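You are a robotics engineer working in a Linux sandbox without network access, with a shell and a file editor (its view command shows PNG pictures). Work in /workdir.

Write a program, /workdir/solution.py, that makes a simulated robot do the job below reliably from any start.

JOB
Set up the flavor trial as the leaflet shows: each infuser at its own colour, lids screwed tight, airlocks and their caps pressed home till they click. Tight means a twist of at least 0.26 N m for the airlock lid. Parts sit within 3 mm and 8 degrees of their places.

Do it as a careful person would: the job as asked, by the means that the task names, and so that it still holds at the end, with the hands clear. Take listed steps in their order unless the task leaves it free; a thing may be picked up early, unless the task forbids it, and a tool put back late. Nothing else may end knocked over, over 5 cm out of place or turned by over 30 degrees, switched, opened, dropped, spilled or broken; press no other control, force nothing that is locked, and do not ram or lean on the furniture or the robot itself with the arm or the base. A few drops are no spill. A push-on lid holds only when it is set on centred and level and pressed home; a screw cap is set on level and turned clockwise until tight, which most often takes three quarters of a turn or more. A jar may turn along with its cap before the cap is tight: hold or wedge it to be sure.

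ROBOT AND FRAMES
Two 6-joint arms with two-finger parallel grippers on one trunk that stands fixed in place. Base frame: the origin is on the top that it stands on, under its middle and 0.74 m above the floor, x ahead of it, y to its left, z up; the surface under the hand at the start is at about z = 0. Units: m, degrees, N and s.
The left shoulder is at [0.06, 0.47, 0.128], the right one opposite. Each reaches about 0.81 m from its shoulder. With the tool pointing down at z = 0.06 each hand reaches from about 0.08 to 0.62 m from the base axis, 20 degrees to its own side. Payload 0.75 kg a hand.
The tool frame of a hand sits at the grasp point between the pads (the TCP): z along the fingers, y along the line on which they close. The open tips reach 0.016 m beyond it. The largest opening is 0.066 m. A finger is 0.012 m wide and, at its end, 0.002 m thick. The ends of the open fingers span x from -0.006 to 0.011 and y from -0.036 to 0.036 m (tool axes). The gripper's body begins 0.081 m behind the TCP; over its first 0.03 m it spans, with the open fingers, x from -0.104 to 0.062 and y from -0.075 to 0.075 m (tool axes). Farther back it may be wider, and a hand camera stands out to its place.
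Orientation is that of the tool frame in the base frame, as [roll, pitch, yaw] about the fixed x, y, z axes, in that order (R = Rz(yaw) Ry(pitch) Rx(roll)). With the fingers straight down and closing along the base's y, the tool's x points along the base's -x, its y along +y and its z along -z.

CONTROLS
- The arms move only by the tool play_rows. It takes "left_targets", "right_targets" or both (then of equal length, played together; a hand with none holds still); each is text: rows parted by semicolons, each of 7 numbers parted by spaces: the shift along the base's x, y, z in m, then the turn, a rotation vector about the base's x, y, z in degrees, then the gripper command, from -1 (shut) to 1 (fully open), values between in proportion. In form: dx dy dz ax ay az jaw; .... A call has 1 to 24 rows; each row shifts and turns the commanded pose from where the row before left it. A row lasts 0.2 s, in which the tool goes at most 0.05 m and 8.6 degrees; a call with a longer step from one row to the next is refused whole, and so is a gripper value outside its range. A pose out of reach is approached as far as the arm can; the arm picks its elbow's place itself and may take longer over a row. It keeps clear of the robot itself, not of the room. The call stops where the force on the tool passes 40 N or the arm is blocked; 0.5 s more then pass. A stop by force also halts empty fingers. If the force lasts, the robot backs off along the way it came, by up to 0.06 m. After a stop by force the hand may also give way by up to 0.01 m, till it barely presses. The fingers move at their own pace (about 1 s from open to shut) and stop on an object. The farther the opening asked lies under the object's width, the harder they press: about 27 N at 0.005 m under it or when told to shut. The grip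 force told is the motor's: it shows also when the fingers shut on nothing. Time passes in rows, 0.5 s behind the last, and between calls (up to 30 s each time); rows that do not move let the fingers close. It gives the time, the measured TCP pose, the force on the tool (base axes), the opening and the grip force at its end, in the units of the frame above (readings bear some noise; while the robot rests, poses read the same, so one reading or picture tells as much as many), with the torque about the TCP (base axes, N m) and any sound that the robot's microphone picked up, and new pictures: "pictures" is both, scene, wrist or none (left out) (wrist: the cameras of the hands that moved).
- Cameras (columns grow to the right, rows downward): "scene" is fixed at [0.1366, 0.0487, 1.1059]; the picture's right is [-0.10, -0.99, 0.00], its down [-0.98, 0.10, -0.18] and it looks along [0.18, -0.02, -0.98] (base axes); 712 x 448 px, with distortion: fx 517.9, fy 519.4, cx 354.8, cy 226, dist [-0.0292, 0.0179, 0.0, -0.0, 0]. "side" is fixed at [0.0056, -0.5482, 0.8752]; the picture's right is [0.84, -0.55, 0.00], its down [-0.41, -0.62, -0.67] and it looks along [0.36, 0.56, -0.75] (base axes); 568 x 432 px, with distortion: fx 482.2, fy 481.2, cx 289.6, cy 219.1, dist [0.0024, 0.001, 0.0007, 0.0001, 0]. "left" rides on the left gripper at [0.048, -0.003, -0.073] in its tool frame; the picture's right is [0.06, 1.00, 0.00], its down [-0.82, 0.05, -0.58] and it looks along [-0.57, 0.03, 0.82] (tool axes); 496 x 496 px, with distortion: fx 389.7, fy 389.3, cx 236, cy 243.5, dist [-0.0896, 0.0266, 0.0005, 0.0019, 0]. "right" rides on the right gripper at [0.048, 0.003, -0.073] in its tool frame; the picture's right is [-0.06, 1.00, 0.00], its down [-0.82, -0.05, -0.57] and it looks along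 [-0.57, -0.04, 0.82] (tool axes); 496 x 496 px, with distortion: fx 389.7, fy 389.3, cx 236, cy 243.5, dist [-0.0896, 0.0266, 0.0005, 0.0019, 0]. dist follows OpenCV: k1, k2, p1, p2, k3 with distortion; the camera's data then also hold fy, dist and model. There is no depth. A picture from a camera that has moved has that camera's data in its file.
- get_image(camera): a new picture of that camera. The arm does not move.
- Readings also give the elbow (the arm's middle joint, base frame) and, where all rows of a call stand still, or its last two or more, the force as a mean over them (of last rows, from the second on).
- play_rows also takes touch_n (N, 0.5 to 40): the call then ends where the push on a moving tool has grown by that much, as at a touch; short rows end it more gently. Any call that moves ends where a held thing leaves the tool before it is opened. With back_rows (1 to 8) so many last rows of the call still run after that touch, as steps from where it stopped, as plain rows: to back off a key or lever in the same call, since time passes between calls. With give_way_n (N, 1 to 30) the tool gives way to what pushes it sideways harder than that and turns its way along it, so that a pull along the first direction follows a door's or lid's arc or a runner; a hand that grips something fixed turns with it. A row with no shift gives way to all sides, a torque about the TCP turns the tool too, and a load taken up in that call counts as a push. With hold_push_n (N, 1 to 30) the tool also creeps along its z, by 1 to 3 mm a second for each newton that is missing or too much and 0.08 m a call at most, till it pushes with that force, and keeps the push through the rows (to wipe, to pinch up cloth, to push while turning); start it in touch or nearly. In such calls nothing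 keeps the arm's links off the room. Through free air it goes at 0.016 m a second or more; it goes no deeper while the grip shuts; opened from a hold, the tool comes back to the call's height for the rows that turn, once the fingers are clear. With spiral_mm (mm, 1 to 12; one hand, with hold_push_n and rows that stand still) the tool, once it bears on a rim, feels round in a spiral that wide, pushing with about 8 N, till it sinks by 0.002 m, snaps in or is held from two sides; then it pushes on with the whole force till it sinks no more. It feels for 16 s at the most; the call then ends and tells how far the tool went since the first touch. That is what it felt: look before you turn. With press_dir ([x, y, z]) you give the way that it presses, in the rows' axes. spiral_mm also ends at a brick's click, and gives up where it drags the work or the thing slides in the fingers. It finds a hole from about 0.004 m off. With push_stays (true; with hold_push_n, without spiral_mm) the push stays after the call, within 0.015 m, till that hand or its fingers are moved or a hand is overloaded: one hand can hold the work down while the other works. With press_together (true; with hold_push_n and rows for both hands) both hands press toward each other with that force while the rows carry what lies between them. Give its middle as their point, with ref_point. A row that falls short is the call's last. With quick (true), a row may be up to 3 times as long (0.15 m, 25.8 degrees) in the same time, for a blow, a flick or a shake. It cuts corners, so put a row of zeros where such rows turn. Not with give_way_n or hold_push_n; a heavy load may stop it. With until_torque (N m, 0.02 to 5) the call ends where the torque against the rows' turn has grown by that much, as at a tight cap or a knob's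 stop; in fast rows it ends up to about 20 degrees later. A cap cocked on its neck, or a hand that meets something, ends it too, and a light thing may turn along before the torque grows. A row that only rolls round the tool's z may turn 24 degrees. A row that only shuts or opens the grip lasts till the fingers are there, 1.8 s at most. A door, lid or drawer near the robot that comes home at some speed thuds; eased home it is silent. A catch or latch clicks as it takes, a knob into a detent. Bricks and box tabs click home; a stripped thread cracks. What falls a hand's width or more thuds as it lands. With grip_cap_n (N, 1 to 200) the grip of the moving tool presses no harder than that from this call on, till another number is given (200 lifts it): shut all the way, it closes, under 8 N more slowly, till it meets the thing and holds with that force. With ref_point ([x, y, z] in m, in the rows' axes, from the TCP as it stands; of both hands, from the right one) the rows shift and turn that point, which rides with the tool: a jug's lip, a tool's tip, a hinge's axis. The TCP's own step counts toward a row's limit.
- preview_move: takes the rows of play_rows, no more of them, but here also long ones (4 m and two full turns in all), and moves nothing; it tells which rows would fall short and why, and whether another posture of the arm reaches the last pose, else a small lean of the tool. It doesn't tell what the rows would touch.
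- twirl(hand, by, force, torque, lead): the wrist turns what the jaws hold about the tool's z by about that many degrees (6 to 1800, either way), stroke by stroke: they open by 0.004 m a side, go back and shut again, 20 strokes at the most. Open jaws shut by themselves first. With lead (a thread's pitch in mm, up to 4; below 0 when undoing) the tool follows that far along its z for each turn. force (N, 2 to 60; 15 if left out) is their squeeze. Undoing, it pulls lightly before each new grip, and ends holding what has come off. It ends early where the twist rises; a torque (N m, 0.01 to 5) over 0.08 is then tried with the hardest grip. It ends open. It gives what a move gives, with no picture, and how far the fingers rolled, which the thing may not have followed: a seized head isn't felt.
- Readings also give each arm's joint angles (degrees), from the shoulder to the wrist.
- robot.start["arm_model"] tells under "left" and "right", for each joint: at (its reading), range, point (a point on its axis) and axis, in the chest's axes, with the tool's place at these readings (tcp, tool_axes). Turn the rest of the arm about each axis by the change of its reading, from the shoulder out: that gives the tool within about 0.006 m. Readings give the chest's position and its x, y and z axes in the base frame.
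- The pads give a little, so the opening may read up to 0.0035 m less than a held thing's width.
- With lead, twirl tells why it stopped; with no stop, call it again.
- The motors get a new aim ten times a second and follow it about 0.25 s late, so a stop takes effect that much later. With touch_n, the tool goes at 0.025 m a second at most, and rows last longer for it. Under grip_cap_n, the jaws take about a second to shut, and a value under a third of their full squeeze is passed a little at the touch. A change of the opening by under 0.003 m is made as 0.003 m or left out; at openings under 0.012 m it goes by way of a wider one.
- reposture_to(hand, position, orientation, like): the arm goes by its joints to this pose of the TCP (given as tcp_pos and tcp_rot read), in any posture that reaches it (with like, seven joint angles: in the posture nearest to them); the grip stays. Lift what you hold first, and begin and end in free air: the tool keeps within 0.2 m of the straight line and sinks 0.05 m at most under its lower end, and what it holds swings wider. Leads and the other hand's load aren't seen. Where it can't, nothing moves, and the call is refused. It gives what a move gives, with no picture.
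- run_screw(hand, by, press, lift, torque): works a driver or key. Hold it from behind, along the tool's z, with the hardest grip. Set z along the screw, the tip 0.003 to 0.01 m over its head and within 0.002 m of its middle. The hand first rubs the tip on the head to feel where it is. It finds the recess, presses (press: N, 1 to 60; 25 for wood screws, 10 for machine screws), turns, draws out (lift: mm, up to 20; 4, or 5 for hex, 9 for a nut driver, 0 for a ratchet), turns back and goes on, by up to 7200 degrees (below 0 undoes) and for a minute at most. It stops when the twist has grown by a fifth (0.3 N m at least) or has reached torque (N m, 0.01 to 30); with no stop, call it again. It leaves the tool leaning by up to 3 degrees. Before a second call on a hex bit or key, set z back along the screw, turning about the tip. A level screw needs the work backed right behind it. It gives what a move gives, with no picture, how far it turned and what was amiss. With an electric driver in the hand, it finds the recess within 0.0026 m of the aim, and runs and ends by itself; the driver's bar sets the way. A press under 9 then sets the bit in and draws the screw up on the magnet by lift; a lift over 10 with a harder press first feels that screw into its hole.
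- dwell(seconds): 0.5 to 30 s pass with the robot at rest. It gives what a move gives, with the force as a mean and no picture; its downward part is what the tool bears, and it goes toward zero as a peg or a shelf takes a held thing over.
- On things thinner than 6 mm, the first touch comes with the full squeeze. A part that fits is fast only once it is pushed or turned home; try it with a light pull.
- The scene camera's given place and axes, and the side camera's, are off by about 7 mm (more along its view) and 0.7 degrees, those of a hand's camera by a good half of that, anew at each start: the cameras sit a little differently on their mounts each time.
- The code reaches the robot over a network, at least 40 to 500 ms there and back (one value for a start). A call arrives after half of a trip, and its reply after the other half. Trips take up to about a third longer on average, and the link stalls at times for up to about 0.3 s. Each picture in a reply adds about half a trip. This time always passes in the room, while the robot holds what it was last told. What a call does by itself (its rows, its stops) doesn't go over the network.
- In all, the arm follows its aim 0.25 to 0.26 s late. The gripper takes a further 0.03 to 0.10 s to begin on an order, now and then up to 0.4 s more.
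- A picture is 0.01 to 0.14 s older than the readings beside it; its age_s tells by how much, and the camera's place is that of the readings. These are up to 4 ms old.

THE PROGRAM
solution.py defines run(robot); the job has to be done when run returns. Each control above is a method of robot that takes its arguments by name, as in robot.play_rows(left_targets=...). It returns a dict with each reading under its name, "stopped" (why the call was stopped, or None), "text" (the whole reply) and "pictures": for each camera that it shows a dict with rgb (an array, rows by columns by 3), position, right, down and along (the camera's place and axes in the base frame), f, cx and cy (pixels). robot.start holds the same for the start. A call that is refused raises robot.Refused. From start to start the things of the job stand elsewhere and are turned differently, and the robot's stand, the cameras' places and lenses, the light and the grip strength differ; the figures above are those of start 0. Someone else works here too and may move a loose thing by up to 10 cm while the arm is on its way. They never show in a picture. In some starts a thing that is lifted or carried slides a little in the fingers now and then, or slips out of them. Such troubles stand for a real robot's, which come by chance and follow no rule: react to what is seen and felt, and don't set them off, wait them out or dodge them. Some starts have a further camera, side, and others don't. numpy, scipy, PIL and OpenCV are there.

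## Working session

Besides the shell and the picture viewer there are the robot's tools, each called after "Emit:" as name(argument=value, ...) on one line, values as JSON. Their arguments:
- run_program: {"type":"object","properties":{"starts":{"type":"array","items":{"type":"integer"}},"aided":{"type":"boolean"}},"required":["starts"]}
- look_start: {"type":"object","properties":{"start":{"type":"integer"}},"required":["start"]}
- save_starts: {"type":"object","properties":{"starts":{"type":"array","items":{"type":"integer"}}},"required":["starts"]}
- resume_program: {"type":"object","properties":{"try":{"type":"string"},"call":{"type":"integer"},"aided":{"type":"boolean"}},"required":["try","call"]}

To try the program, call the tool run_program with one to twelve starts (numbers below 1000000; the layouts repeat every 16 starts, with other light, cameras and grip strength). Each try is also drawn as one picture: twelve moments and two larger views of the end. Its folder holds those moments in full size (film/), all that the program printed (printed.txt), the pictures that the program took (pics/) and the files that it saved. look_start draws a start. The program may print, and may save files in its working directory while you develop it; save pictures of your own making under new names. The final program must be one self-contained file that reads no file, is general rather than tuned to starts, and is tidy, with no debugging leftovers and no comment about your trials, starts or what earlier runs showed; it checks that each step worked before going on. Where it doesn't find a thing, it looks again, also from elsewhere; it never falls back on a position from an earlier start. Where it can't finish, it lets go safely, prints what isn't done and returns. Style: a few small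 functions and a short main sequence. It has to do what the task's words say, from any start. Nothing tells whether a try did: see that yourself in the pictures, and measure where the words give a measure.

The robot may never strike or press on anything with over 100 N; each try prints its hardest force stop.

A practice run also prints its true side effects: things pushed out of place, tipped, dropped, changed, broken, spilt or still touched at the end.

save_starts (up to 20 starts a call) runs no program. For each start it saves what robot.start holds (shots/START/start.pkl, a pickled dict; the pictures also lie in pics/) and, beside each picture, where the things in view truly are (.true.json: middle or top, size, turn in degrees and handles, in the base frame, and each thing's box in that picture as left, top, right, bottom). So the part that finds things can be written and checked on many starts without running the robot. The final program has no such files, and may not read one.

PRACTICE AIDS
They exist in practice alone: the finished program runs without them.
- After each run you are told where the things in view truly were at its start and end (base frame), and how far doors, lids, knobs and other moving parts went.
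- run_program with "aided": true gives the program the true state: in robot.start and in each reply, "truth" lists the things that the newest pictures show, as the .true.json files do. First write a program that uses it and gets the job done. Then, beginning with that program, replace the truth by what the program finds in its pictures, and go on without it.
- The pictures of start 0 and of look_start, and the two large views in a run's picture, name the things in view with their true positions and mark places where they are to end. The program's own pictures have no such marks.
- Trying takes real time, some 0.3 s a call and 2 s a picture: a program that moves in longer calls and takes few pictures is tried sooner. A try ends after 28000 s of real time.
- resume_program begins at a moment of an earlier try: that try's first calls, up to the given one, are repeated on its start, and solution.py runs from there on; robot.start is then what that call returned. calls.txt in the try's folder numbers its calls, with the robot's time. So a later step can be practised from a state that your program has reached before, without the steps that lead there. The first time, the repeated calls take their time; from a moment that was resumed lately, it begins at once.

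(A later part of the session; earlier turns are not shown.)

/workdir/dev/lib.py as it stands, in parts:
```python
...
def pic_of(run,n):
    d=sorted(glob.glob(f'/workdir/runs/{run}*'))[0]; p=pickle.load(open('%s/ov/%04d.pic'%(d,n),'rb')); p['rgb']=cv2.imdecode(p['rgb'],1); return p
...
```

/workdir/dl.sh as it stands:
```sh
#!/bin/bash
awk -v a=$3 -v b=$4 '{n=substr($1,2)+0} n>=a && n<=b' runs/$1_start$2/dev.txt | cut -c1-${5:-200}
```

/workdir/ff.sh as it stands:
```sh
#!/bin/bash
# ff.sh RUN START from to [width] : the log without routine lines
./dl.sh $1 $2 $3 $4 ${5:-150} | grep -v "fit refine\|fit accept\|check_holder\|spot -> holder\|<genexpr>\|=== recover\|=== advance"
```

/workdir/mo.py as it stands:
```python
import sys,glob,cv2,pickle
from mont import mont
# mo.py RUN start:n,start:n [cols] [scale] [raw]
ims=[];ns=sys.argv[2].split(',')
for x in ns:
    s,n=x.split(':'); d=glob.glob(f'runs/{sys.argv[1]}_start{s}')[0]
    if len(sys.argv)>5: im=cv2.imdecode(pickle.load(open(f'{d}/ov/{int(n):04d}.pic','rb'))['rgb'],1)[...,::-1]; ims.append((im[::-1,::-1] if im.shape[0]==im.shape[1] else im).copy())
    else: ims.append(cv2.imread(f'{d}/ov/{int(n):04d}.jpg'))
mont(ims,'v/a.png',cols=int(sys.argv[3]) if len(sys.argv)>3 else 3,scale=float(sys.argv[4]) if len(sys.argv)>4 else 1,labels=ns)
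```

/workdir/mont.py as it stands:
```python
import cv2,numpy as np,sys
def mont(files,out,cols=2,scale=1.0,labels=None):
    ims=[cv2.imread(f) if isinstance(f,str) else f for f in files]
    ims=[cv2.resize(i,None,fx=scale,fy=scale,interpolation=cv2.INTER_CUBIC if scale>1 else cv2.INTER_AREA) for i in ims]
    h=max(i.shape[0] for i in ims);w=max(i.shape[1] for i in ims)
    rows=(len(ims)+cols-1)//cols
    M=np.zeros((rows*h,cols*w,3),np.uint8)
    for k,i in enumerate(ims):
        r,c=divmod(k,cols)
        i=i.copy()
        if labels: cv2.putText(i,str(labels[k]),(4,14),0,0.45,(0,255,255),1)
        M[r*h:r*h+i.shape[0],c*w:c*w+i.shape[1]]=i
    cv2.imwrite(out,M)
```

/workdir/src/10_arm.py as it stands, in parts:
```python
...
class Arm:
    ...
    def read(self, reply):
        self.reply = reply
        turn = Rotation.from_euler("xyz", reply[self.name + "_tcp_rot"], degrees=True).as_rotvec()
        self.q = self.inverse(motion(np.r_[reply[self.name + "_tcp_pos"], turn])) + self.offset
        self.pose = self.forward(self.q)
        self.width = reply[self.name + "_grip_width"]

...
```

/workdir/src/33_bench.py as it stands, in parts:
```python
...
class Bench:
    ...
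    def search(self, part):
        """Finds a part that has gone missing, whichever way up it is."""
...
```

Emit:
run_program(starts=[192,193,194,195,196,197,198,199,200,201,202,203], aided=true)

```text
start 192: the program ran to its end; ended at 1495 s after 959 calls; force stops 0; side effects: none; picture: runs/055_start192/film.png
truly, at the start (base frame, m): jar holder middle [0.33, 0.04, 0.017], turned -90.0 degrees; trial jar middle [0.13, 0.026, 0.048], turned -160.0 degrees; ginger infuser middle [0.456, 0.291, 0.024], turned 6.0 degrees; airlock bell middle [0.479, -0.149, 0.019], turned 88.0 degrees; trial jar middle [0.384, 0.421, 0.048], turned -169.0 degrees; berry infuser middle [0.279, 0.444, 0.024], turned 23.0 degrees; airlock bell middle [0.524, -0.013, 0.019], turned 76.0 degrees; trial jar middle [0.489, 0.406, 0.048], turned -41.0 degrees; mint infuser middle [0.343, 0.323, 0.024], turned -74.0 degrees; airlock bell middle [0.092, -0.085, 0.019], turned 157.0 degrees; stick thermometer middle [0.455, -0.05, 0.067], turned -90.0 degrees; airlock lid middle [0.232, -0.248, 0.011], turned 132.0 degrees; airlock body middle [0.407, 0.162, 0.018], turned -157.0 degrees; airlock cap middle [0.235, 0.197, 0.006], turned 169.0 degrees; airlock lid middle [0.337, -0.193, 0.011], turned -29.0 degrees; airlock body middle [0.484, 0.2, 0.018], turned 142.0 degrees
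truly, at the end (base frame, m): jar holder middle [0.329, 0.039, 0.017], turned -91.0 degrees; trial jar middle [0.332, -0.033, 0.056], turned -152.0 degrees; ginger infuser middle [0.334, 0.157, 0.083], turned -94.0 degrees; airlock bell middle [0.33, -0.034, 0.154], turned 78.0 degrees; trial jar middle [0.334, 0.157, 0.056], turned 85.0 degrees; berry infuser middle [0.333, 0.062, 0.083], turned -89.0 degrees; airlock bell middle [0.332, 0.156, 0.154], turned 82.0 degrees; trial jar middle [0.333, 0.062, 0.056], turned -154.0 degrees; mint infuser middle [0.332, -0.033, 0.083], turned -48.0 degrees; airlock bell middle [0.332, 0.06, 0.154], turned -168.0 degrees; stick thermometer middle [0.331, -0.101, 0.072], turned -88.0 degrees; airlock lid middle [0.332, -0.033, 0.103], turned -36.0 degrees; airlock body middle [0.333, 0.062, 0.136], turned 160.0 degrees; airlock cap middle [0.334, 0.157, 0.173], turned 169.0 degrees; airlock lid middle [0.333, 0.062, 0.103], turned 40.0 degrees; airlock body middle [0.334, 0.157, 0.136], turned -110.0 degrees
The flavor trial is set up.

start 193: the program ran to its end; ended at 1699 s after 962 calls; force stops 0; side effects: none; picture: runs/055_start193/film.png
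truly, at the start (base frame, m): jar holder middle [0.315, -0.015, 0.017], turned -86.0 degrees; trial jar middle [0.149, 0.249, 0.048], turned -17.0 degrees; ginger infuser middle [0.465, 0.281, 0.024], turned -133.0 degrees; airlock bell middle [0.337, -0.379, 0.019], turned -133.0 degrees; trial jar middle [0.286, 0.253, 0.048], turned 98.0 degrees; berry infuser middle [0.188, 0.358, 0.024], turned -174.0 degrees; airlock bell middle [0.279, -0.304, 0.019], turned -22.0 degrees; trial jar middle [0.384, 0.24, 0.048], turned -78.0 degrees; mint infuser middle [0.287, 0.351, 0.024], turned -90.0 degrees; airlock bell middle [0.45, -0.264, 0.019], turned -107.0 degrees; stick thermometer middle [0.405, -0.1, 0.067], turned -90.0 degrees; airlock lid middle [0.178, -0.232, 0.011], turned 15.0 degrees; airlock body middle [0.476, 0.148, 0.018], turned -61.0 degrees; airlock cap middle [0.112, 0.1, 0.006], turned 139.0 degrees; airlock lid middle [0.305, -0.238, 0.011], turned -90.0 degrees; airlock body middle [0.488, -0.069, 0.018], turned -17.0 degrees
truly, at the end (base frame, m): jar holder middle [0.315, -0.016, 0.017], turned -86.0 degrees; trial jar middle [0.317, 0.007, 0.056], turned -117.0 degrees; airlock bell middle [0.323, -0.089, 0.154], turned -128.0 degrees; trial jar middle [0.311, 0.102, 0.056], turned -2.0 degrees; berry infuser middle [0.316, 0.007, 0.082], turned 173.0 degrees; airlock bell middle [0.315, 0.008, 0.154], turned 126.0 degrees; trial jar middle [0.323, -0.088, 0.056], turned 2.0 degrees; mint infuser middle [0.323, -0.088, 0.083], turned -71.0 degrees; airlock bell middle [0.31, 0.1, 0.154], turned 66.0 degrees; stick thermometer middle [0.327, -0.155, 0.072], turned -142.0 degrees; airlock lid middle [0.317, 0.007, 0.103], turned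 -153.0 degrees; airlock body middle [0.311, 0.102, 0.136], turned -153.0 degrees; airlock cap middle [0.311, 0.102, 0.173], turned 139.0 degrees; airlock lid middle [0.323, -0.088, 0.103], turned -6.0 degrees; airlock body middle [0.317, 0.007, 0.136], turned 169.0 degrees; airlock cap middle [0.317, 0.007, 0.173], turned -80.0 degrees
The flavor trial is set up.

start 194: the program ran to its end; ended at 1819 s after 1022 calls; force stops 0; side effects: none; picture: runs/055_start194/film.png
truly, at the start (base frame, m): jar holder middle [0.33, -0.01, 0.017], turned -90.0 degrees; trial jar middle [0.139, 0.095, 0.048], turned 88.0 degrees; ginger infuser middle [0.517, 0.303, 0.024], turned 111.0 degrees; airlock bell middle [0.404, -0.053, 0.019], turned 117.0 degrees; trial jar middle [0.172, 0.298, 0.048], turned 62.0 degrees; berry infuser middle [0.368, 0.28, 0.024], turned -164.0 degrees; airlock bell middle [0.544, -0.291, 0.019], turned -175.0 degrees; trial jar middle [0.458, 0.216, 0.048], turned 141.0 degrees; mint infuser middle [0.38, 0.382, 0.024], turned 104.0 degrees; airlock bell middle [0.271, -0.35, 0.019], turned -154.0 degrees; stick thermometer middle [0.455, -0.1, 0.067], turned -90.0 degrees; airlock lid middle [0.22, -0.245, 0.011], turned -75.0 degrees; airlock body middle [0.487, -0.188, 0.018], turned 87.0 degrees; airlock cap middle [0.231, -0.014, 0.006], turned -95.0 degrees; airlock lid middle [0.356, -0.23, 0.011], turned -71.0 degrees; airlock body middle [0.275, 0.28, 0.018], turned 93.0 degrees
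truly, at the end (base frame, m): jar holder middle [0.329, -0.011, 0.017], turned -90.0 degrees; trial jar middle [0.332, -0.083, 0.056], turned 3.0 degrees; ginger infuser middle [0.333, 0.107, 0.083], turned -7.0 degrees; airlock bell middle [0.332, 0.107, 0.154], turned 123.0 degrees; trial jar middle [0.333, 0.107, 0.056], turned -57.0 degrees; berry infuser middle [0.333, 0.013, 0.083], turned 85.0 degrees; airlock bell middle [0.332, 0.011, 0.154], turned -86.0 degrees; trial jar middle [0.333, 0.012, 0.056], turned 29.0 degrees; mint infuser middle [0.332, -0.084, 0.083], turned 110.0 degrees; airlock bell middle [0.33, -0.084, 0.154], turned 147.0 degrees; stick thermometer middle [0.332, -0.15, 0.072], turned -76.0 degrees; airlock lid middle [0.333, 0.012, 0.103], turned -13.0 degrees; airlock body middle [0.332, -0.083, 0.136], turned -54.0 degrees; airlock cap middle [0.333, 0.012, 0.173], turned 174.0 degrees; airlock lid middle [0.333, 0.107, 0.103], turned -16.0 degrees; airlock body middle [0.333, 0.107, 0.136], turned 22.0 degrees
Trying again: the infuser is not where it was
The flavor trial is set up.

start 195: the program ran to its end; ended at 1436 s after 995 calls; force stops 0; side effects: none; picture: runs/055_start195/film.png
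truly, at the start (base frame, m): jar holder middle [0.277, 0.012, 0.017], turned 89.0 degrees; trial jar middle [0.188, 0.253, 0.048], turned -95.0 degrees; ginger infuser middle [0.391, 0.359, 0.024], turned -97.0 degrees; airlock bell middle [0.202, -0.12, 0.019], turned -112.0 degrees; trial jar middle [0.567, 0.199, 0.048], turned 136.0 degrees; berry infuser middle [0.201, 0.359, 0.024], turned 80.0 degrees; airlock bell middle [0.384, -0.335, 0.019], turned -156.0 degrees; trial jar middle [0.386, 0.192, 0.048], turned 57.0 degrees; mint infuser middle [0.292, 0.265, 0.024], turned -116.0 degrees; airlock bell middle [0.503, -0.072, 0.019], turned -129.0 degrees; stick thermometer middle [0.388, -0.082, 0.067], turned -101.0 degrees; airlock lid middle [0.178, -0.302, 0.011], turned 70.0 degrees; airlock body middle [0.476, 0.243, 0.018], turned -176.0 degrees; airlock cap middle [0.124, 0.043, 0.006], turned -60.0 degrees; airlock lid middle [0.285, -0.235, 0.011], turned -41.0 degrees; airlock body middle [0.137, 0.146, 0.018], turned 102.0 degrees
truly, at the end (base frame, m): jar holder middle [0.276, 0.014, 0.017], turned 88.0 degrees; trial jar middle [0.274, 0.086, 0.056], turned 152.0 degrees; ginger infuser middle [0.267, -0.104, 0.083], turned -72.0 degrees; airlock bell middle [0.27, -0.009, 0.154], turned -112.0 degrees; trial jar middle [0.268, -0.104, 0.056], turned 24.0 degrees; berry infuser middle [0.271, -0.009, 0.083], turned 86.0 degrees; airlock bell middle [0.266, -0.104, 0.154], turned -156.0 degrees; trial jar middle [0.27, -0.009, 0.056], turned -60.0 degrees; mint infuser middle [0.274, 0.086, 0.082], turned 129.0 degrees; airlock bell middle [0.274, 0.084, 0.154], turned -57.0 degrees; stick thermometer middle [0.276, 0.154, 0.072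], turned -100.0 degrees; airlock lid middle [0.268, -0.104, 0.103], turned 164.0 degrees; airlock body middle [0.274, 0.086, 0.136], turned -150.0 degrees; airlock cap middle [0.274, 0.086, 0.173], turned -60.0 degrees; airlock lid middle [0.27, -0.009, 0.103], turned 169.0 degrees; airlock body middle [0.27, -0.009, 0.136], turned -168.0 degrees
Trying again: the jar is not where it was
The flavor trial is set up.

start 196: the program ran to its end; ended at 1648 s after 1066 calls; force stops 0; side effects: none; picture: runs/055_start196/film.png
truly, at the start (base frame, m): jar holder middle [0.361, 0.053, 0.017], turned -85.0 degrees; trial jar middle [0.124, -0.035, 0.048], turned 73.0 degrees; ginger infuser middle [0.538, 0.287, 0.024], turned 89.0 degrees; airlock bell middle [0.209, -0.098, 0.019], turned -151.0 degrees; trial jar middle [0.299, 0.294, 0.048], turned 162.0 degrees; berry infuser middle [0.196, 0.317, 0.024], turned -60.0 degrees; airlock bell middle [0.125, -0.253, 0.019], turned -154.0 degrees; trial jar middle [0.127, 0.122, 0.048], turned 58.0 degrees; mint infuser middle [0.414, 0.287, 0.024], turned 7.0 degrees; airlock bell middle [0.172, -0.164, 0.019], turned 46.0 degrees; stick thermometer middle [0.455, -0.05, 0.067], turned -90.0 degrees; airlock lid middle [0.267, -0.17, 0.011], turned -94.0 degrees; airlock body middle [0.267, 0.414, 0.018], turned -79.0 degrees; airlock cap middle [0.219, 0.128, 0.006], turned 114.0 degrees; airlock lid middle [0.356, -0.209, 0.011], turned -103.0 degrees; airlock body middle [0.534, -0.072, 0.018], turned 155.0 degrees
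truly, at the end (base frame, m): jar holder middle [0.359, 0.052, 0.017], turned -85.0 degrees; trial jar middle [0.368, -0.019, 0.056], turned 91.0 degrees; ginger infuser middle [0.352, 0.169, 0.083], turned -31.0 degrees; airlock bell middle [0.353, 0.17, 0.154], turned -146.0 degrees; trial jar middle [0.352, 0.17, 0.056], turned 62.0 degrees; berry infuser middle [0.36, 0.076, 0.082], turned -161.0 degrees; airlock bell middle [0.367, -0.018, 0.154], turned -25.0 degrees; trial jar middle [0.36, 0.076, 0.056], turned -55.0 degrees; mint infuser middle [0.368, -0.02, 0.083], turned 50.0 degrees; airlock bell middle [0.358, 0.077, 0.154], turned 126.0 degrees; stick thermometer middle [0.374, -0.086, 0.072], turned -89.0 degrees; airlock lid middle [0.352, 0.17, 0.103], turned -21.0 degrees; airlock body middle [0.352, 0.17, 0.136], turned 72.0 degrees; airlock cap middle [0.352, 0.17, 0.173], turned 118.0 degrees; airlock lid middle [0.368, -0.019, 0.103], turned -11.0 degrees; airlock body middle [0.368, -0.019, 0.136], turned 103.0 degrees
Trying again: the hand has met something
The flavor trial is set up.

start 197: the program ran to its end; ended at 1384 s after 670 calls; force stops 0; side effects: none; picture: runs/055_start197/film.png
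truly, at the start (base frame, m): jar holder middle [0.325, 0.024, 0.017], turned -95.0 degrees; trial jar middle [0.281, 0.271, 0.048], turned 16.0 degrees; ginger infuser middle [0.51, 0.405, 0.024], turned -179.0 degrees; airlock bell middle [0.582, -0.334, 0.019], turned 178.0 degrees; trial jar middle [0.064, 0.26, 0.048], turned -54.0 degrees; berry infuser middle [0.175, 0.33, 0.024], turned -79.0 degrees; airlock bell middle [0.289, -0.35, 0.019], turned -145.0 degrees; trial jar middle [0.172, 0.245, 0.048], turned -89.0 degrees; mint infuser middle [0.49, 0.281, 0.024], turned 171.0 degrees; airlock bell middle [0.44, -0.107, 0.019], turned -106.0 degrees; stick thermometer middle [0.42, -0.047, 0.067], turned -94.0 degrees; airlock lid middle [0.281, -0.204, 0.011], turned -94.0 degrees; airlock body middle [0.512, 0.009, 0.018], turned 40.0 degrees; airlock cap middle [0.221, 0.11, 0.006], turned 167.0 degrees; airlock lid middle [0.365, -0.192, 0.011], turned -86.0 degrees; airlock body middle [0.533, 0.186, 0.018], turned -136.0 degrees
truly, at the end (base frame, m): jar holder middle [0.325, 0.024, 0.017], turned -95.0 degrees; trial jar middle [0.338, 0.141, 0.056], turned 16.0 degrees; ginger infuser middle [0.51, 0.405, 0.024], turned -179.0 degrees; airlock bell middle [0.582, -0.334, 0.019], turned 178.0 degrees; trial jar middle [0.33, 0.046, 0.056], turned -51.0 degrees; berry infuser middle [0.175, 0.33, 0.024], turned -79.0 degrees; airlock bell middle [0.289, -0.35, 0.019], turned -145.0 degrees; trial jar middle [0.242, 0.135, 0.04], turned 12.0 degrees; mint infuser middle [0.49, 0.281, 0.024], turned 171.0 degrees; airlock bell middle [0.44, -0.107, 0.019], turned -106.0 degrees; stick thermometer middle [0.42, -0.047, 0.067], turned -94.0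 degrees; airlock lid middle [0.281, -0.204, 0.011], turned -94.0 degrees; airlock body middle [0.512, 0.009, 0.018], turned 40.0 degrees; airlock cap middle [0.221, 0.11, 0.006], turned 168.0 degrees; airlock lid middle [0.365, -0.192, 0.011], turned -86.0 degrees; airlock body middle [0.533, 0.186, 0.018], turned -136.0 degrees
Trying again: a part slipped out of the left hand
Trying again: the jar is not found
Trying again: the jar is not found
Trying again: the jar is not found
Trying again: the jar is not found
Trying again: the jar is not found
Trying again: the jar is not found
Trying again: the jar is not found
Not done: lid, lid, lid, infuser, infuser, infuser, airlock cap, airlock cap, airlock cap, airlock body, airlock body, airlock body, airlock bell, airlock bell, airlock bell, jar, thermometer

start 198: the program ran to its end; ended at 1746 s after 970 calls; force stops 0; side effects: none; picture: runs/055_start198/film.png
truly, at the start (base frame, m): jar holder middle [0.37, 0.013, 0.017], turned -90.0 degrees; trial jar middle [0.127, 0.222, 0.048], turned 154.0 degrees; ginger infuser middle [0.495, 0.329, 0.024], turned 55.0 degrees; airlock bell middle [0.28, -0.12, 0.019], turned -124.0 degrees; trial jar middle [0.264, 0.468, 0.048], turned 89.0 degrees; berry infuser middle [0.234, 0.286, 0.024], turned -51.0 degrees; airlock bell middle [0.452, -0.275, 0.019], turned -162.0 degrees; trial jar middle [0.502, 0.214, 0.048], turned -93.0 degrees; mint infuser middle [0.392, 0.299, 0.024], turned -39.0 degrees; airlock bell middle [0.4, -0.247, 0.019], turned 143.0 degrees; stick thermometer middle [0.473, -0.073, 0.067], turned -97.0 degrees; airlock lid middle [0.171, -0.154, 0.011], turned -153.0 degrees; airlock body middle [0.315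, 0.238, 0.018], turned -6.0 degrees; airlock cap middle [0.258, 0.155, 0.006], turned -83.0 degrees; airlock lid middle [0.276, -0.238, 0.011], turned -179.0 degrees; airlock body middle [0.49, -0.206, 0.018], turned -63.0 degrees
truly, at the end (base frame, m): jar holder middle [0.369, 0.012, 0.017], turned -91.0 degrees; trial jar middle [0.373, 0.035, 0.056], turned 57.0 degrees; ginger infuser middle [0.375, 0.13, 0.083], turned -41.0 degrees; airlock bell middle [0.374, 0.13, 0.154], turned -46.0 degrees; trial jar middle [0.375, 0.13, 0.056], turned -1.0 degrees; berry infuser middle [0.374, 0.035, 0.083], turned -58.0 degrees; airlock bell middle [0.371, -0.061, 0.154], turned 10.0 degrees; trial jar middle [0.373, -0.061, 0.056], turned 138.0 degrees; mint infuser middle [0.373, -0.061, 0.083], turned 3.0 degrees; airlock bell middle [0.371, 0.035, 0.154], turned -24.0 degrees; stick thermometer middle [0.372, -0.128, 0.072], turned -76.0 degrees; airlock lid middle [0.373, 0.035, 0.103], turned -101.0 degrees; airlock body middle [0.375, 0.13, 0.136], turned 31.0 degrees; airlock cap middle [0.375, 0.13, 0.173], turned -83.0 degrees; airlock lid middle [0.373, -0.061, 0.103], turned 96.0 degrees; airlock body middle [0.373, -0.061, 0.136], turned 154.0 degrees
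Trying again: the jar is not where it was
Trying again: the jar's place is not seen
The flavor trial is set up.

start 199: the program ran to its end; ended at 1791 s after 1160 calls; force stops 0; side effects: none; picture: runs/055_start199/film.png
truly, at the start (base frame, m): jar holder middle [0.335, 0.007, 0.017], turned -90.0 degrees; trial jar middle [0.076, 0.213, 0.048], turned -156.0 degrees; ginger infuser middle [0.483, 0.378, 0.024], turned 29.0 degrees; airlock bell middle [0.465, -0.34, 0.019], turned -33.0 degrees; trial jar middle [0.227, 0.419, 0.048], turned 15.0 degrees; berry infuser middle [0.138, 0.306, 0.024], turned -101.0 degrees; airlock bell middle [0.412, -0.284, 0.019], turned -67.0 degrees; trial jar middle [0.48, 0.156, 0.048], turned -66.0 degrees; mint infuser middle [0.268, 0.33, 0.024], turned 93.0 degrees; airlock bell middle [0.154, -0.116, 0.019], turned -102.0 degrees; stick thermometer middle [0.473, -0.107, 0.067], turned -89.0 degrees; airlock lid middle [0.204, -0.222, 0.011], turned -111.0 degrees; airlock body middle [0.418, -0.029, 0.026], turned 25.0 degrees; airlock cap middle [0.238, 0.262, 0.006], turned 163.0 degrees; airlock lid middle [0.34, -0.24, 0.011], turned 48.0 degrees; airlock body middle [0.368, 0.278, 0.018], turned -144.0 degrees
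truly, at the end (base frame, m): jar holder middle [0.334, 0.005, 0.017], turned -90.0 degrees; trial jar middle [0.338, 0.028, 0.056], turned 89.0 degrees; ginger infuser middle [0.339, 0.124, 0.083], turned 174.0 degrees; airlock bell middle [0.338, -0.067, 0.154], turned -32.0 degrees; trial jar middle [0.337, -0.067, 0.056], turned -58.0 degrees; berry infuser middle [0.339, 0.028, 0.082], turned -90.0 degrees; airlock bell middle [0.338, 0.03, 0.154], turned 110.0 degrees; trial jar middle [0.339, 0.123, 0.056], turned -179.0 degrees; mint infuser middle [0.337, -0.068, 0.082], turned 138.0 degrees; airlock bell middle [0.338, 0.123, 0.154], turned -95.0 degrees; stick thermometer middle [0.337, -0.134, 0.072], turned -66.0 degrees; airlock lid middle [0.338, 0.028, 0.103], turned -52.0 degrees; airlock body middle [0.337, -0.067, 0.136], turned -32.0 degrees; airlock cap middle [0.339, 0.123, 0.173], turned 165.0 degrees; airlock lid middle [0.337, -0.067, 0.103], turned 131.0 degrees; airlock body middle [0.338, 0.028, 0.136], turned 101.0 degrees
Trying again: the jar does not go in
Trying again: the jar is not where it was
Trying again: the infuser is not where it was
Trying again: the lid sits askew
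The flavor trial is set up.

start 200: the program ran to its end; ended at 1962 s after 1100 calls; force stops 0; side effects: none; picture: runs/055_start200/film.png
truly, at the start (base frame, m): jar holder middle [0.32, 0.016, 0.017], turned -91.0 degrees; trial jar middle [0.36, 0.405, 0.048], turned -80.0 degrees; ginger infuser middle [0.504, 0.378, 0.024], turned -116.0 degrees; airlock bell middle [0.115, -0.104, 0.019], turned 174.0 degrees; trial jar middle [0.596, 0.239, 0.048], turned -110.0 degrees; berry infuser middle [0.269, 0.269, 0.024], turned 80.0 degrees; airlock bell middle [0.465, -0.159, 0.019], turned 108.0 degrees; trial jar middle [0.113, 0.28, 0.048], turned -108.0 degrees; mint infuser middle [0.391, 0.295, 0.024], turned 65.0 degrees; airlock bell middle [0.518, 0.095, 0.019], turned 99.0 degrees; stick thermometer middle [0.45, -0.062, 0.067], turned -77.0 degrees; airlock lid middle [0.201, -0.196, 0.011], turned -3.0 degrees; airlock body middle [0.511, 0.162, 0.018], turned 24.0 degrees; airlock cap middle [0.1, 0.064, 0.006], turned 164.0 degrees; airlock lid middle [0.286, -0.258, 0.011], turned -90.0 degrees; airlock body middle [0.48, 0.221, 0.018], turned 66.0 degrees
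truly, at the end (base frame, m): jar holder middle [0.318, 0.015, 0.017], turned -91.0 degrees; trial jar middle [0.324, 0.133, 0.056], turned 180.0 degrees; ginger infuser middle [0.325, 0.133, 0.083], turned 145.0 degrees; airlock bell middle [0.323, 0.039, 0.154], turned 174.0 degrees; trial jar middle [0.321, -0.057, 0.056], turned 121.0 degrees; berry infuser middle [0.322, 0.038, 0.083], turned -17.0 degrees; airlock bell middle [0.319, -0.058, 0.154], turned 82.0 degrees; trial jar middle [0.322, 0.038, 0.056], turned 152.0 degrees; mint infuser middle [0.321, -0.058, 0.082], turned 91.0 degrees; airlock bell middle [0.323, 0.134, 0.154], turned 100.0 degrees; stick thermometer middle [0.319, -0.124, 0.072], turned -76.0 degrees; airlock lid middle [0.324, 0.133, 0.103], turned 72.0 degrees; airlock body middle [0.321, -0.057, 0.136], turned 129.0 degrees; airlock cap middle [0.322, 0.038, 0.173], turned -77.0 degrees; airlock lid middle [0.322, 0.038, 0.103], turned -11.0 degrees; airlock body middle [0.324, 0.133, 0.136], turned 73.0 degrees
Trying again: the lid is not where it was
Trying again: the airlock body does not lie as it seemed
Trying again: the airlock body is not where it was
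The flavor trial is set up.

start 201: the program ran to its end; ended at 1704 s after 1128 calls; force stops 0; side effects: none; picture: runs/055_start201/film.png
truly, at the start (base frame, m): jar holder middle [0.28, -0.01, 0.017], turned -90.0 degrees; trial jar middle [0.162, 0.219, 0.048], turned 166.0 degrees; ginger infuser middle [0.389, 0.414, 0.024], turned 64.0 degrees; airlock bell middle [0.481, -0.311, 0.019], turned 141.0 degrees; trial jar middle [0.063, 0.223, 0.048], turned 109.0 degrees; berry infuser middle [0.268, 0.331, 0.024], turned -98.0 degrees; airlock bell middle [0.337, -0.347, 0.019], turned 121.0 degrees; trial jar middle [0.431, 0.211, 0.048], turned 179.0 degrees; mint infuser middle [0.349, 0.229, 0.024], turned 45.0 degrees; airlock bell middle [0.359, -0.193, 0.019], turned -38.0 degrees; stick thermometer middle [0.373, -0.094, 0.067], turned -86.0 degrees; airlock lid middle [0.106, -0.272, 0.011], turned -106.0 degrees; airlock body middle [0.461, -0.225, 0.018], turned 63.0 degrees; airlock cap middle [0.128, 0.129, 0.006], turned 86.0 degrees; airlock lid middle [0.36, -0.275, 0.011], turned -111.0 degrees; airlock body middle [0.252, 0.201, 0.018], turned 166.0 degrees
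truly, at the end (base frame, m): jar holder middle [0.279, -0.011, 0.017], turned -90.0 degrees; trial jar middle [0.282, 0.012, 0.056], turned 86.0 degrees; ginger infuser middle [0.283, 0.107, 0.083], turned -32.0 degrees; airlock bell middle [0.28, 0.012, 0.154], turned 31.0 degrees; trial jar middle [0.283, 0.107, 0.056], turned 1.0 degrees; berry infuser middle [0.282, 0.013, 0.083], turned -174.0 degrees; airlock bell middle [0.282, -0.082, 0.154], turned 125.0 degrees; trial jar middle [0.282, -0.083, 0.056], turned -126.0 degrees; mint infuser middle [0.282, -0.083, 0.083], turned 79.0 degrees; airlock bell middle [0.281, 0.107, 0.154], turned -159.0 degrees; stick thermometer middle [0.282, -0.15, 0.072], turned 54.0 degrees; airlock lid middle [0.282, -0.083, 0.103], turned -8.0 degrees; airlock body middle [0.282, 0.012, 0.136], turned -157.0 degrees; airlock cap middle [0.283, 0.107, 0.173], turned 85.0 degrees; airlock lid middle [0.282, 0.012, 0.103], turned 123.0 degrees; airlock body middle [0.283, 0.107, 0.136], turned 5.0 degrees
The flavor trial is set up.

start 202: the program ran to its end; ended at 1546 s after 999 calls; force stops 0; side effects: none; picture: runs/055_start202/film.png
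truly, at the start (base frame, m): jar holder middle [0.359, 0.054, 0.017], turned -95.0 degrees; trial jar middle [0.138, 0.222, 0.048], turned -179.0 degrees; ginger infuser middle [0.496, 0.319, 0.024], turned -126.0 degrees; airlock bell middle [0.059, -0.136, 0.019], turned 97.0 degrees; trial jar middle [0.583, 0.243, 0.048], turned -53.0 degrees; berry infuser middle [0.242, 0.306, 0.024], turned -81.0 degrees; airlock bell middle [0.148, -0.295, 0.019], turned -78.0 degrees; trial jar middle [0.395, 0.336, 0.048], turned -30.0 degrees; mint infuser middle [0.343, 0.461, 0.024], turned -98.0 degrees; airlock bell middle [0.354, -0.302, 0.019], turned -6.0 degrees; stick thermometer middle [0.48, -0.018, 0.067], turned -89.0 degrees; airlock lid middle [0.252, -0.219, 0.011], turned 149.0 degrees; airlock body middle [0.521, -0.109, 0.018], turned 176.0 degrees; airlock cap middle [0.147, 0.072, 0.006], turned 10.0 degrees; airlock lid middle [0.344, -0.208, 0.011], turned -99.0 degrees; airlock body middle [0.431, -0.18, 0.018], turned 166.0 degrees
truly, at the end (base frame, m): jar holder middle [0.357, 0.052, 0.017], turned -96.0 degrees; trial jar middle [0.354, -0.021, 0.056], turned 47.0 degrees; ginger infuser middle [0.372, 0.168, 0.083], turned 143.0 degrees; airlock bell middle [0.37, 0.168, 0.154], turned 89.0 degrees; trial jar middle [0.363, 0.074, 0.056], turned -167.0 degrees; berry infuser middle [0.362, 0.074, 0.083], turned 167.0 degrees; airlock bell middle [0.361, 0.072, 0.154], turned 41.0 degrees; trial jar middle [0.372, 0.168, 0.056], turned -124.0 degrees; mint infuser middle [0.354, -0.02, 0.082], turned -160.0 degrees; airlock bell middle [0.355, -0.02, 0.154], turned 154.0 degrees; stick thermometer middle [0.347, -0.087, 0.072],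 turned -89.0 degrees; airlock lid middle [0.354, -0.021, 0.103], turned -119.0 degrees; airlock body middle [0.363, 0.074, 0.136], turned -174.0 degrees; airlock cap middle [0.363, 0.074, 0.173], turned 157.0 degrees; airlock lid middle [0.363, 0.074, 0.103], turned 22.0 degrees; airlock body middle [0.354, -0.021, 0.136], turned 149.0 degrees
The flavor trial is set up.

start 203: the program ran to its end; ended at 1577 s after 1061 calls; force stops 0; side effects: none; picture: runs/055_start203/film.png
truly, at the start (base frame, m): jar holder middle [0.28, -0.01, 0.017], turned -90.0 degrees; trial jar middle [0.189, -0.09, 0.048], turned -112.0 degrees; ginger infuser middle [0.523, 0.257, 0.024], turned -47.0 degrees; airlock bell middle [0.178, -0.182, 0.019], turned -142.0 degrees; trial jar middle [0.37, 0.31, 0.048], turned -4.0 degrees; berry infuser middle [0.139, 0.33, 0.024], turned 22.0 degrees; airlock bell middle [0.355, -0.137, 0.019], turned 59.0 degrees; trial jar middle [0.385, 0.194, 0.048], turned -32.0 degrees; mint infuser middle [0.294, 0.24, 0.024], turned -154.0 degrees; airlock bell middle [0.469, -0.085, 0.019], turned -45.0 degrees; stick thermometer middle [0.405, -0.1, 0.067], turned -90.0 degrees; airlock lid middle [0.075, -0.164, 0.011], turned 87.0 degrees; airlock body middle [0.362, 0.031, 0.018], turned 162.0 degrees; airlock cap middle [0.136, 0.121, 0.006], turned -71.0 degrees; airlock lid middle [0.17, -0.262, 0.011], turned 118.0 degrees; airlock body middle [0.464, 0.109, 0.018], turned -151.0 degrees
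truly, at the end (base frame, m): jar holder middle [0.278, -0.011, 0.017], turned -90.0 degrees; trial jar middle [0.282, -0.082, 0.056], turned 155.0 degrees; ginger infuser middle [0.283, 0.108, 0.082], turned -129.0 degrees; airlock bell middle [0.28, -0.081, 0.154], turned -135.0 degrees; trial jar middle [0.282, 0.108, 0.056], turned -92.0 degrees; berry infuser middle [0.282, 0.013, 0.082], turned 32.0 degrees; airlock bell middle [0.281, 0.011, 0.154], turned 57.0 degrees; trial jar middle [0.282, 0.013, 0.056], turned -118.0 degrees; mint infuser middle [0.281, -0.083, 0.082], turned -140.0 degrees; airlock bell middle [0.281, 0.108, 0.154], turned -52.0 degrees; stick thermometer middle [0.281, -0.15, 0.072], turned -60.0 degrees; airlock lid middle [0.282, 0.108, 0.103], turned 173.0 degrees; airlock body middle [0.282, 0.013, 0.136], turned -145.0 degrees; airlock cap middle [0.282, 0.108, 0.173], turned -77.0 degrees; airlock lid middle [0.282, 0.013, 0.103], turned -35.0 degrees; airlock body middle [0.282, 0.108, 0.136], turned 8.0 degrees
Trying again: the jar is not where it was
The flavor trial is set up.
```

```bash
cd /workdir; grep -n "MISHAP\|STOPPED\|HEARD" runs/055_start197/dev.txt | head -5 | cut -c1-200; ./ff.sh 055 197 0 700 170 | awk '/STOPPED/{f=1} f' | head -50
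```

```text
105:[145]    STOPPED stopped in row 10 (left hand): the held thing left the tool; the commanded pose is now the measured one
106:[145] !!! MISHAP a part slipped out of the left hand
138:[219] !!! MISHAP the jar is not found
171:[294] !!! MISHAP the jar is not found
204:[368] !!! MISHAP the jar is not found
[145]    STOPPED stopped in row 10 (left hand): the held thing left the tool; the commanded pose is now the measured one
[145] !!! MISHAP a part slipped out of the left hand
[153] spot -> jar 0.09 [450. 338.]
[153] spot -> jar 0.34 [273.6 120.6] fallen
[157]   fit inspect jar 0.23/1.00 moved [-0.7  0.7  0.4] tilt 82.3 | err [ -2.7  -8.3 -12.6] tilt 70
[157] spot -> jar 0.30 [ 234. -540.]
[157] spot -> jar 0.34 [ 432.  -485.7] fallen
[163]   fit inspect jar 0.18/1.00 moved [ 0.5 -0.  -0.4] tilt 0.1
[166]   fit inspect jar 0.26/1.00 moved [-0.  -0.  -0.1] tilt 0.0
[172] spot -> jar 0.44 [ 230. -452.]
[172] spot -> jar 0.51 [ 453.5 -495. ] fallen
[178]   fit inspect jar 0.25/1.00 moved [ 0.1 -0.1 -0.7] tilt 92.1
[181]   fit inspect jar 0.22/1.00 moved [ 0.  -0.1  0.5] tilt 0.1
[187] spot -> jar 0.15 [ 392. -198.]
[187] spot -> jar 0.44 [ 468.  -371.5] fallen
[192]   fit inspect jar 0.14/1.00 moved [-0.1  0.   0.1] tilt 89.2
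[195] spot -> jar 0.44 [ 216. -428.]
[195] spot -> jar 0.41 [ 560.  -183.7] fallen
[198]   fit inspect jar 0.30/1.00 moved [ 0. -0.  0.] tilt 0.1
[202]   fit inspect jar 0.19/1.00 moved [ 0.4  0.3 -0.9] tilt 88.2
[205] spot -> jar 0.08 [ 420. -122.]
[205] spot -> jar 0.24 [ 433.9 -156.7] fallen
[211] spot -> jar 0.09 [376. 456.]
[211] spot -> jar 0.26 [489.9 355.3] fallen
[214]   fit inspect jar 0.27/1.00 moved [-0.2  0.1  1.2] tilt 82.3
[219] spot -> jar 0.16 [ 378. -370.]
[219] spot -> jar 0.22 [ 450.7 -403.9] fallen
[219] !!! MISHAP the jar is not found
[225] spot -> jar 0.09 [450. 338.]
[225] spot -> jar 0.34 [273.6 120.6] fallen
[229]   fit inspect jar 0.24/1.00 moved [-0.6  0.6 -0.6] tilt 81.8 | err [ -2.7  -8.6 -13.1] tilt 70
[229] spot -> jar 0.31 [ 234. -540.]
[229] spot -> jar 0.35 [614.3 482. ] fallen
[232]   fit inspect jar 0.28/1.00 moved [ 0.2  0.2 -0.2] tilt 99.6
[237]   fit inspect jar 0.25/1.00 moved [-0.1  0.   0.2] tilt 0.1
[243] spot -> jar 0.46 [ 230. -270.]
[243] spot -> jar 0.51 [ 446.7 -499.9] fallen
[249]   fit inspect jar 0.27/1.00 moved [-0.  -0.1 -1. ] tilt 90.6
[252]   fit inspect jar 0.20/1.00 moved [0.6 0.4 0. ] tilt 88.4
[259] spot -> jar 0.20 [498. -82.]
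[259] spot -> jar 0.46 [ 475.9 -380.6] fallen
[264]   fit inspect jar 0.20/1.00 moved [-0.6  0.   1. ] tilt 89.6
[267] spot -> jar 0.44 [ 216. -428.]
[267] spot -> jar 0.41 [ 562.  -181.7] fallen
[270]   fit inspect jar 0.29/1.00 moved [ 0.1 -0.1  0. ] tilt 0.2
[274]   fit inspect jar 0.18/1.00 moved [ 0.4  0.4 -0.8] tilt 86.7
[277] spot -> jar 0.11 [674. 320.]
[277] spot -> jar 0.23 [ 440.8 -155.4] fallen
[283] spot -> jar 0.08 [430. 344.]
[283] spot -> jar 0.26 [487.9 355.3] fallen
```

```bash
cd /workdir && ls runs/055_start197/ov | grep jpg | awk -F. '$1+0>=145 && $1+0<=160' ; python3 mo.py 055 197:157 1 1.6 raw && cp v/a.png v/b.png; python3 - <<'E'
import cv2,glob
exec(open('/workdir/dev/lib.py').read())
a=cv2.imread('/workdir/v/b.png'); n=sorted(int(f[-8:-4]) for f in glob.glob('/workdir/runs/055_start197/ov/*.pic')); k=[i for i in n if 146<i<157][-1]
b=pic_of('055_start197',k)['rgb'][...,::-1]; b=cv2.resize(b[150:448,150:450],None,fx=a.shape[0]/298,fy=a.shape[0]/298,interpolation=cv2.INTER_CUBIC)
cv2.imwrite('/workdir/v/a.png',np.hstack([a,b[:a.shape[0]]]))
E
```

```text
0152.jpg
0157.jpg
```

View /workdir/v/a.png

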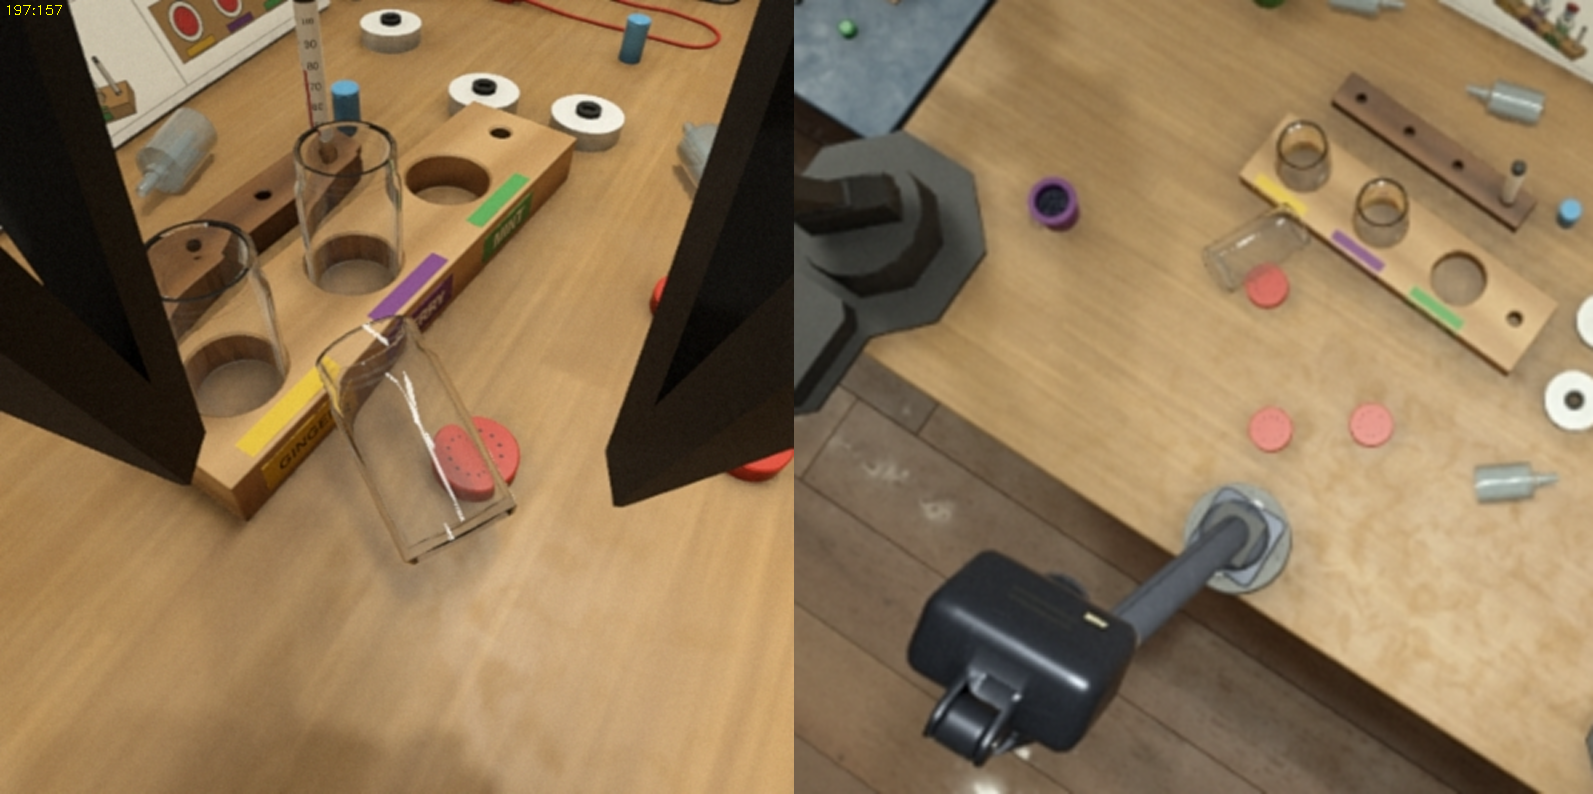

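```bash
cd /workdir && grep -l "DROPPED" runs/*/dev.txt | cut -d_ -f1 | uniq -c | tr '\n' ' '; echo; cat > dev/k1.py <<'E'
import glob,re
for f in sorted(glob.glob('/workdir/runs/0[45]*/dev.txt')):
    L=open(f).read().splitlines(); name=f.split('/')[-2]
    ok='set up' in open(f.replace('dev.txt','printed.txt')).read()
    ev=[i for i,l in enumerate(L) if 'DROPPED' in l or 'left the tool' in l]
    for k,i in enumerate(ev):
        seg=L[i:(ev[k+1] if k+1<len(ev) else None)]
        kind=next((re.search(r'(jar|infuser|lid|body|bell|cap|thermometer)',l).group(1) for l in L[i::-1] if 'pick_up' in l),'?')
        end=next((j for j,l in enumerate(seg) if 'check_seat '+kind in l),None)
        seg=seg[:end]
        t=[re.search(r'tilt (\d+)$',l).group(1) for l in seg if 'fit inspect' in l and re.search(r'tilt (\d+)$',l)]
        mis=[l.split('MISHAP ')[1] for l in seg if 'MISHAP' in l][1:]
        n=sum('fit inspect' in l for l in seg)
        print(name[:3],name[9:],'real' if 'left the' in L[i] else 'forced',kind,'tilt',t[:1],'insp',n,'seated' if end else 'NEVER',len(mis),sorted(set(m[-22:] for m in mis)))
E
python3 dev/k1.py > v/k1.txt; wc -l v/k1.txt; awk '$1>=46' v/k1.txt | cut -c1-150
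```

```text
      9 runs/049      12 runs/051 
68 v/k1.txt
047 92 real body tilt [] insp 1 seated 0 []
048 104 real body tilt ['90'] insp 2 seated 1 ['dy is not where it was']
049 112 forced lid tilt ['0'] insp 1 seated 0 []
049 112 forced bell tilt ['89'] insp 1 seated 0 []
049 112 forced cap tilt ['0'] insp 1 seated 0 []
049 114 forced jar tilt ['0'] insp 1 seated 0 []
049 114 forced bell tilt ['89'] insp 1 seated 0 []
049 115 forced jar tilt ['90'] insp 1 seated 0 []
049 115 forced infuser tilt ['0'] insp 1 seated 0 []
049 115 forced cap tilt [] insp 1 seated 2 ['ock cap does not go in', 's not lie as it seemed']
049 117 forced infuser tilt [] insp 16 NEVER 7 ['e infuser is not found']
049 118 forced lid tilt ['180'] insp 1 seated 0 []
049 118 forced bell tilt ['90'] insp 1 seated 4 ['hand has met something']
049 118 forced cap tilt [] insp 1 NEVER 7 ['hand has met something', 'ock cap does not go in', 's not lie as it seemed']
049 120 forced infuser tilt ['86'] insp 1 seated 0 []
049 120 forced lid tilt [] insp 1 seated 0 []
049 120 forced thermometer tilt [] insp 4 NEVER 7 ['er is not where it was', 'hand has met something', 'ingers as it should be', 's not lie as it seem
049 123 forced jar tilt ['0'] insp 1 seated 0 []
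049 123 forced body tilt ['90'] insp 1 seated 0 []
049 123 forced thermometer tilt ['90'] insp 1 NEVER 7 ['hand has met something']
049 124 forced infuser tilt ['86'] insp 1 seated 0 []
049 124 forced lid tilt ['15'] insp 9 NEVER 7 ['id is not where it was']
049 125 forced jar tilt ['0'] insp 1 seated 0 []
049 125 forced body tilt [] insp 1 seated 0 []
049 125 forced thermometer tilt ['107'] insp 1 seated 0 []
049 126 real jar tilt ['0'] insp 1 seated 0 []
050 137 real jar tilt ['0'] insp 1 seated 0 []
050 139 real body tilt [] insp 1 seated 0 []
051 144 forced lid tilt ['0'] insp 1 seated 0 []
051 144 forced cap tilt [] insp 1 seated 0 []
051 144 forced thermometer tilt ['90'] insp 1 seated 0 []
051 145 forced jar tilt ['0'] insp 1 seated 0 []
051 145 forced lid tilt [] insp 4 NEVER 7 ['hand has met something', 'id is not where it was']
051 146 forced lid tilt ['0'] insp 1 seated 0 []
051 146 forced body tilt [] insp 1 seated 0 []
051 146 forced thermometer tilt ['90'] insp 3 seated 4 ['hand has met something', 'ingers as it should be', 's not lie as it seemed']
051 147 forced body tilt [] insp 1 seated 0 []
051 147 forced bell tilt ['90'] insp 1 NEVER 1 ['ck bell does not go in']
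051 147 real bell tilt ['89'] insp 1 seated 2 ['ck bell does not go in', 's not lie as it seemed']
051 147 forced cap tilt ['0'] insp 1 seated 0 []
051 148 forced jar tilt ['0'] insp 1 seated 0 []
051 148 forced bell tilt ['89'] insp 1 seated 0 []
051 148 forced cap tilt [] insp 1 seated 0 []
051 149 forced jar tilt ['90'] insp 1 seated 0 []
051 149 forced infuser tilt ['33'] insp 4 NEVER 7 ['e infuser is not found', 'er is not where it was', 'infuser does not go in']
051 150 forced bell tilt ['89'] insp 1 seated 0 []
051 150 forced cap tilt [] insp 1 seated 0 []
051 150 forced thermometer tilt [] insp 7 NEVER 7 ['er is not where it was', 'hand has met something', 'ingers as it should be']
051 152 forced lid tilt ['180'] insp 1 seated 0 []
051 152 forced body tilt ['90'] insp 1 seated 0 []
051 154 real jar tilt ['90'] insp 1 seated 0 []
051 154 forced infuser tilt ['0'] insp 1 seated 0 []
051 154 forced body tilt ['90'] insp 1 seated 0 []
051 154 forced bell tilt ['89'] insp 1 seated 0 []
051 155 forced jar tilt [] insp 25 NEVER 7 ['ar is not where it was', 'the jar is not found']
051 158 forced jar tilt ['0'] insp 1 seated 0 []
051 158 forced bell tilt ['89'] insp 1 seated 0 []
051 158 forced thermometer tilt [] insp 5 NEVER 7 ['hand has met something', 'ingers as it should be', 's not lie as it seemed']
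051 159 forced body tilt [] insp 3 seated 0 []
051 159 forced cap tilt [] insp 1 seated 0 []
051 159 forced thermometer tilt ['90'] insp 4 seated 6 ['er is not where it was', 'hand has met something', 's not lie as it seemed']
052 165 real jar tilt ['90'] insp 1 seated 0 []
052 171 real jar tilt ['0'] insp 2 seated 1 ['ar is not where it was']
053 177 real jar tilt ['0'] insp 2 NEVER 0 []
053 187 real jar tilt [] insp 0 NEVER 0 []
054 177 real jar tilt ['0'] insp 1 seated 0 []
055 197 real jar tilt ['70'] insp 67 NEVER 7 ['the jar is not found']
```

```bash
cd /workdir && grep -h "left the tool" -l runs/*/dev.txt | while read f; do awk -v f=$f '/pick_up ->/{n++; k=$4" "$5} /left the tool/{print substr(f,6,12), "pick no", n, k}' $f; done | tr '\n' ';'; echo; ./ff.sh 051 155 0 900 170 | awk '/DROPPED/{f=1} f' | head -24; ls runs/051_start155/film | tail -3
```

```text
037_start32/ pick no 6 infuser left;037_start32/ pick no 6 infuser left;037_start40/ pick no 8 jar left;037_start40/ pick no 8 jar left;040_start54/ pick no 4 jar right;047_start92/ pick no 10 airlock body;048_start104 pick no 11 airlock body;049_start126 pick no 2 jar left;050_start137 pick no 1 jar left;050_start139 pick no 13 airlock body;051_start147 pick no 17 airlock bell;051_start154 pick no 1 jar left;052_start165 pick no 1 jar left;052_start171 pick no 4 jar right;053_start177 pick no 1 jar left;053_start187 pick no 5 jar right;054_start177 pick no 3 jar left;055_start197 pick no 3 jar left;
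[203] DROPPED jar [288.9 -45.5 193.7]
[203] !!! MISHAP dropped on purpose
[211] spot -> jar 0.06 [526. 194.]
[211] spot -> jar 0.09 [262.3 468. ] fallen
[211] spot -> jar 0.25 [ 212. -396.]
[211] spot -> jar 0.32 [ 394.  -537.8] fallen
[214]   fit inspect jar 0.31/1.00 moved [-2.9  0.2 -1. ] tilt 80.8
[217]   fit inspect jar 0.35/1.00 moved [-0.   0.1  0. ] tilt 95.0
[223] spot -> jar 0.44 [ 198. -270.]
[223] spot -> jar 0.50 [ 316.3 -498. ] fallen
[229]   fit inspect jar 0.31/1.00 moved [-0.  -0.   0.2] tilt 91.5
[232]   fit inspect jar 0.20/1.00 moved [ 0.  -0.6 -0.4] tilt 87.4
[239] spot -> jar 0.19 [486. -70.]
[239] spot -> jar 0.46 [ 453.  -399.5] fallen
[244]   fit inspect jar 0.39/1.00 moved [ 0.2 -0.   0.2] tilt 89.8
[244] pick_up jar right slot 2 tilt -110 head 95 open 66 cost 10.3 turn False at [ 483.4 -334.9   27.1]
[247]   fit examine jar 0.46/0.97 moved [17.7 17.3 -1.3] tilt 82.7
[250]   fit examine jar 0.47/1.00 moved [ 5.6 -2.2  1.3] tilt 86.8
[253]   fit examine jar 0.23/1.00 moved [-4.7  1.5 -0.3] tilt 89.4
[253]   fit examine jar 0.24/1.00 moved [-4.6  2.9 -0.4] tilt 88.2
[253] !!! MISHAP the jar is not where it was
[260] spot -> jar 0.06 [504. 234.]
[260] spot -> jar 0.07 [ 162.6 -137.6] fallen
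[260] spot -> jar 0.22 [ 390. -390.]
09_859s.png
10_921s.png
11_1011s.png
```

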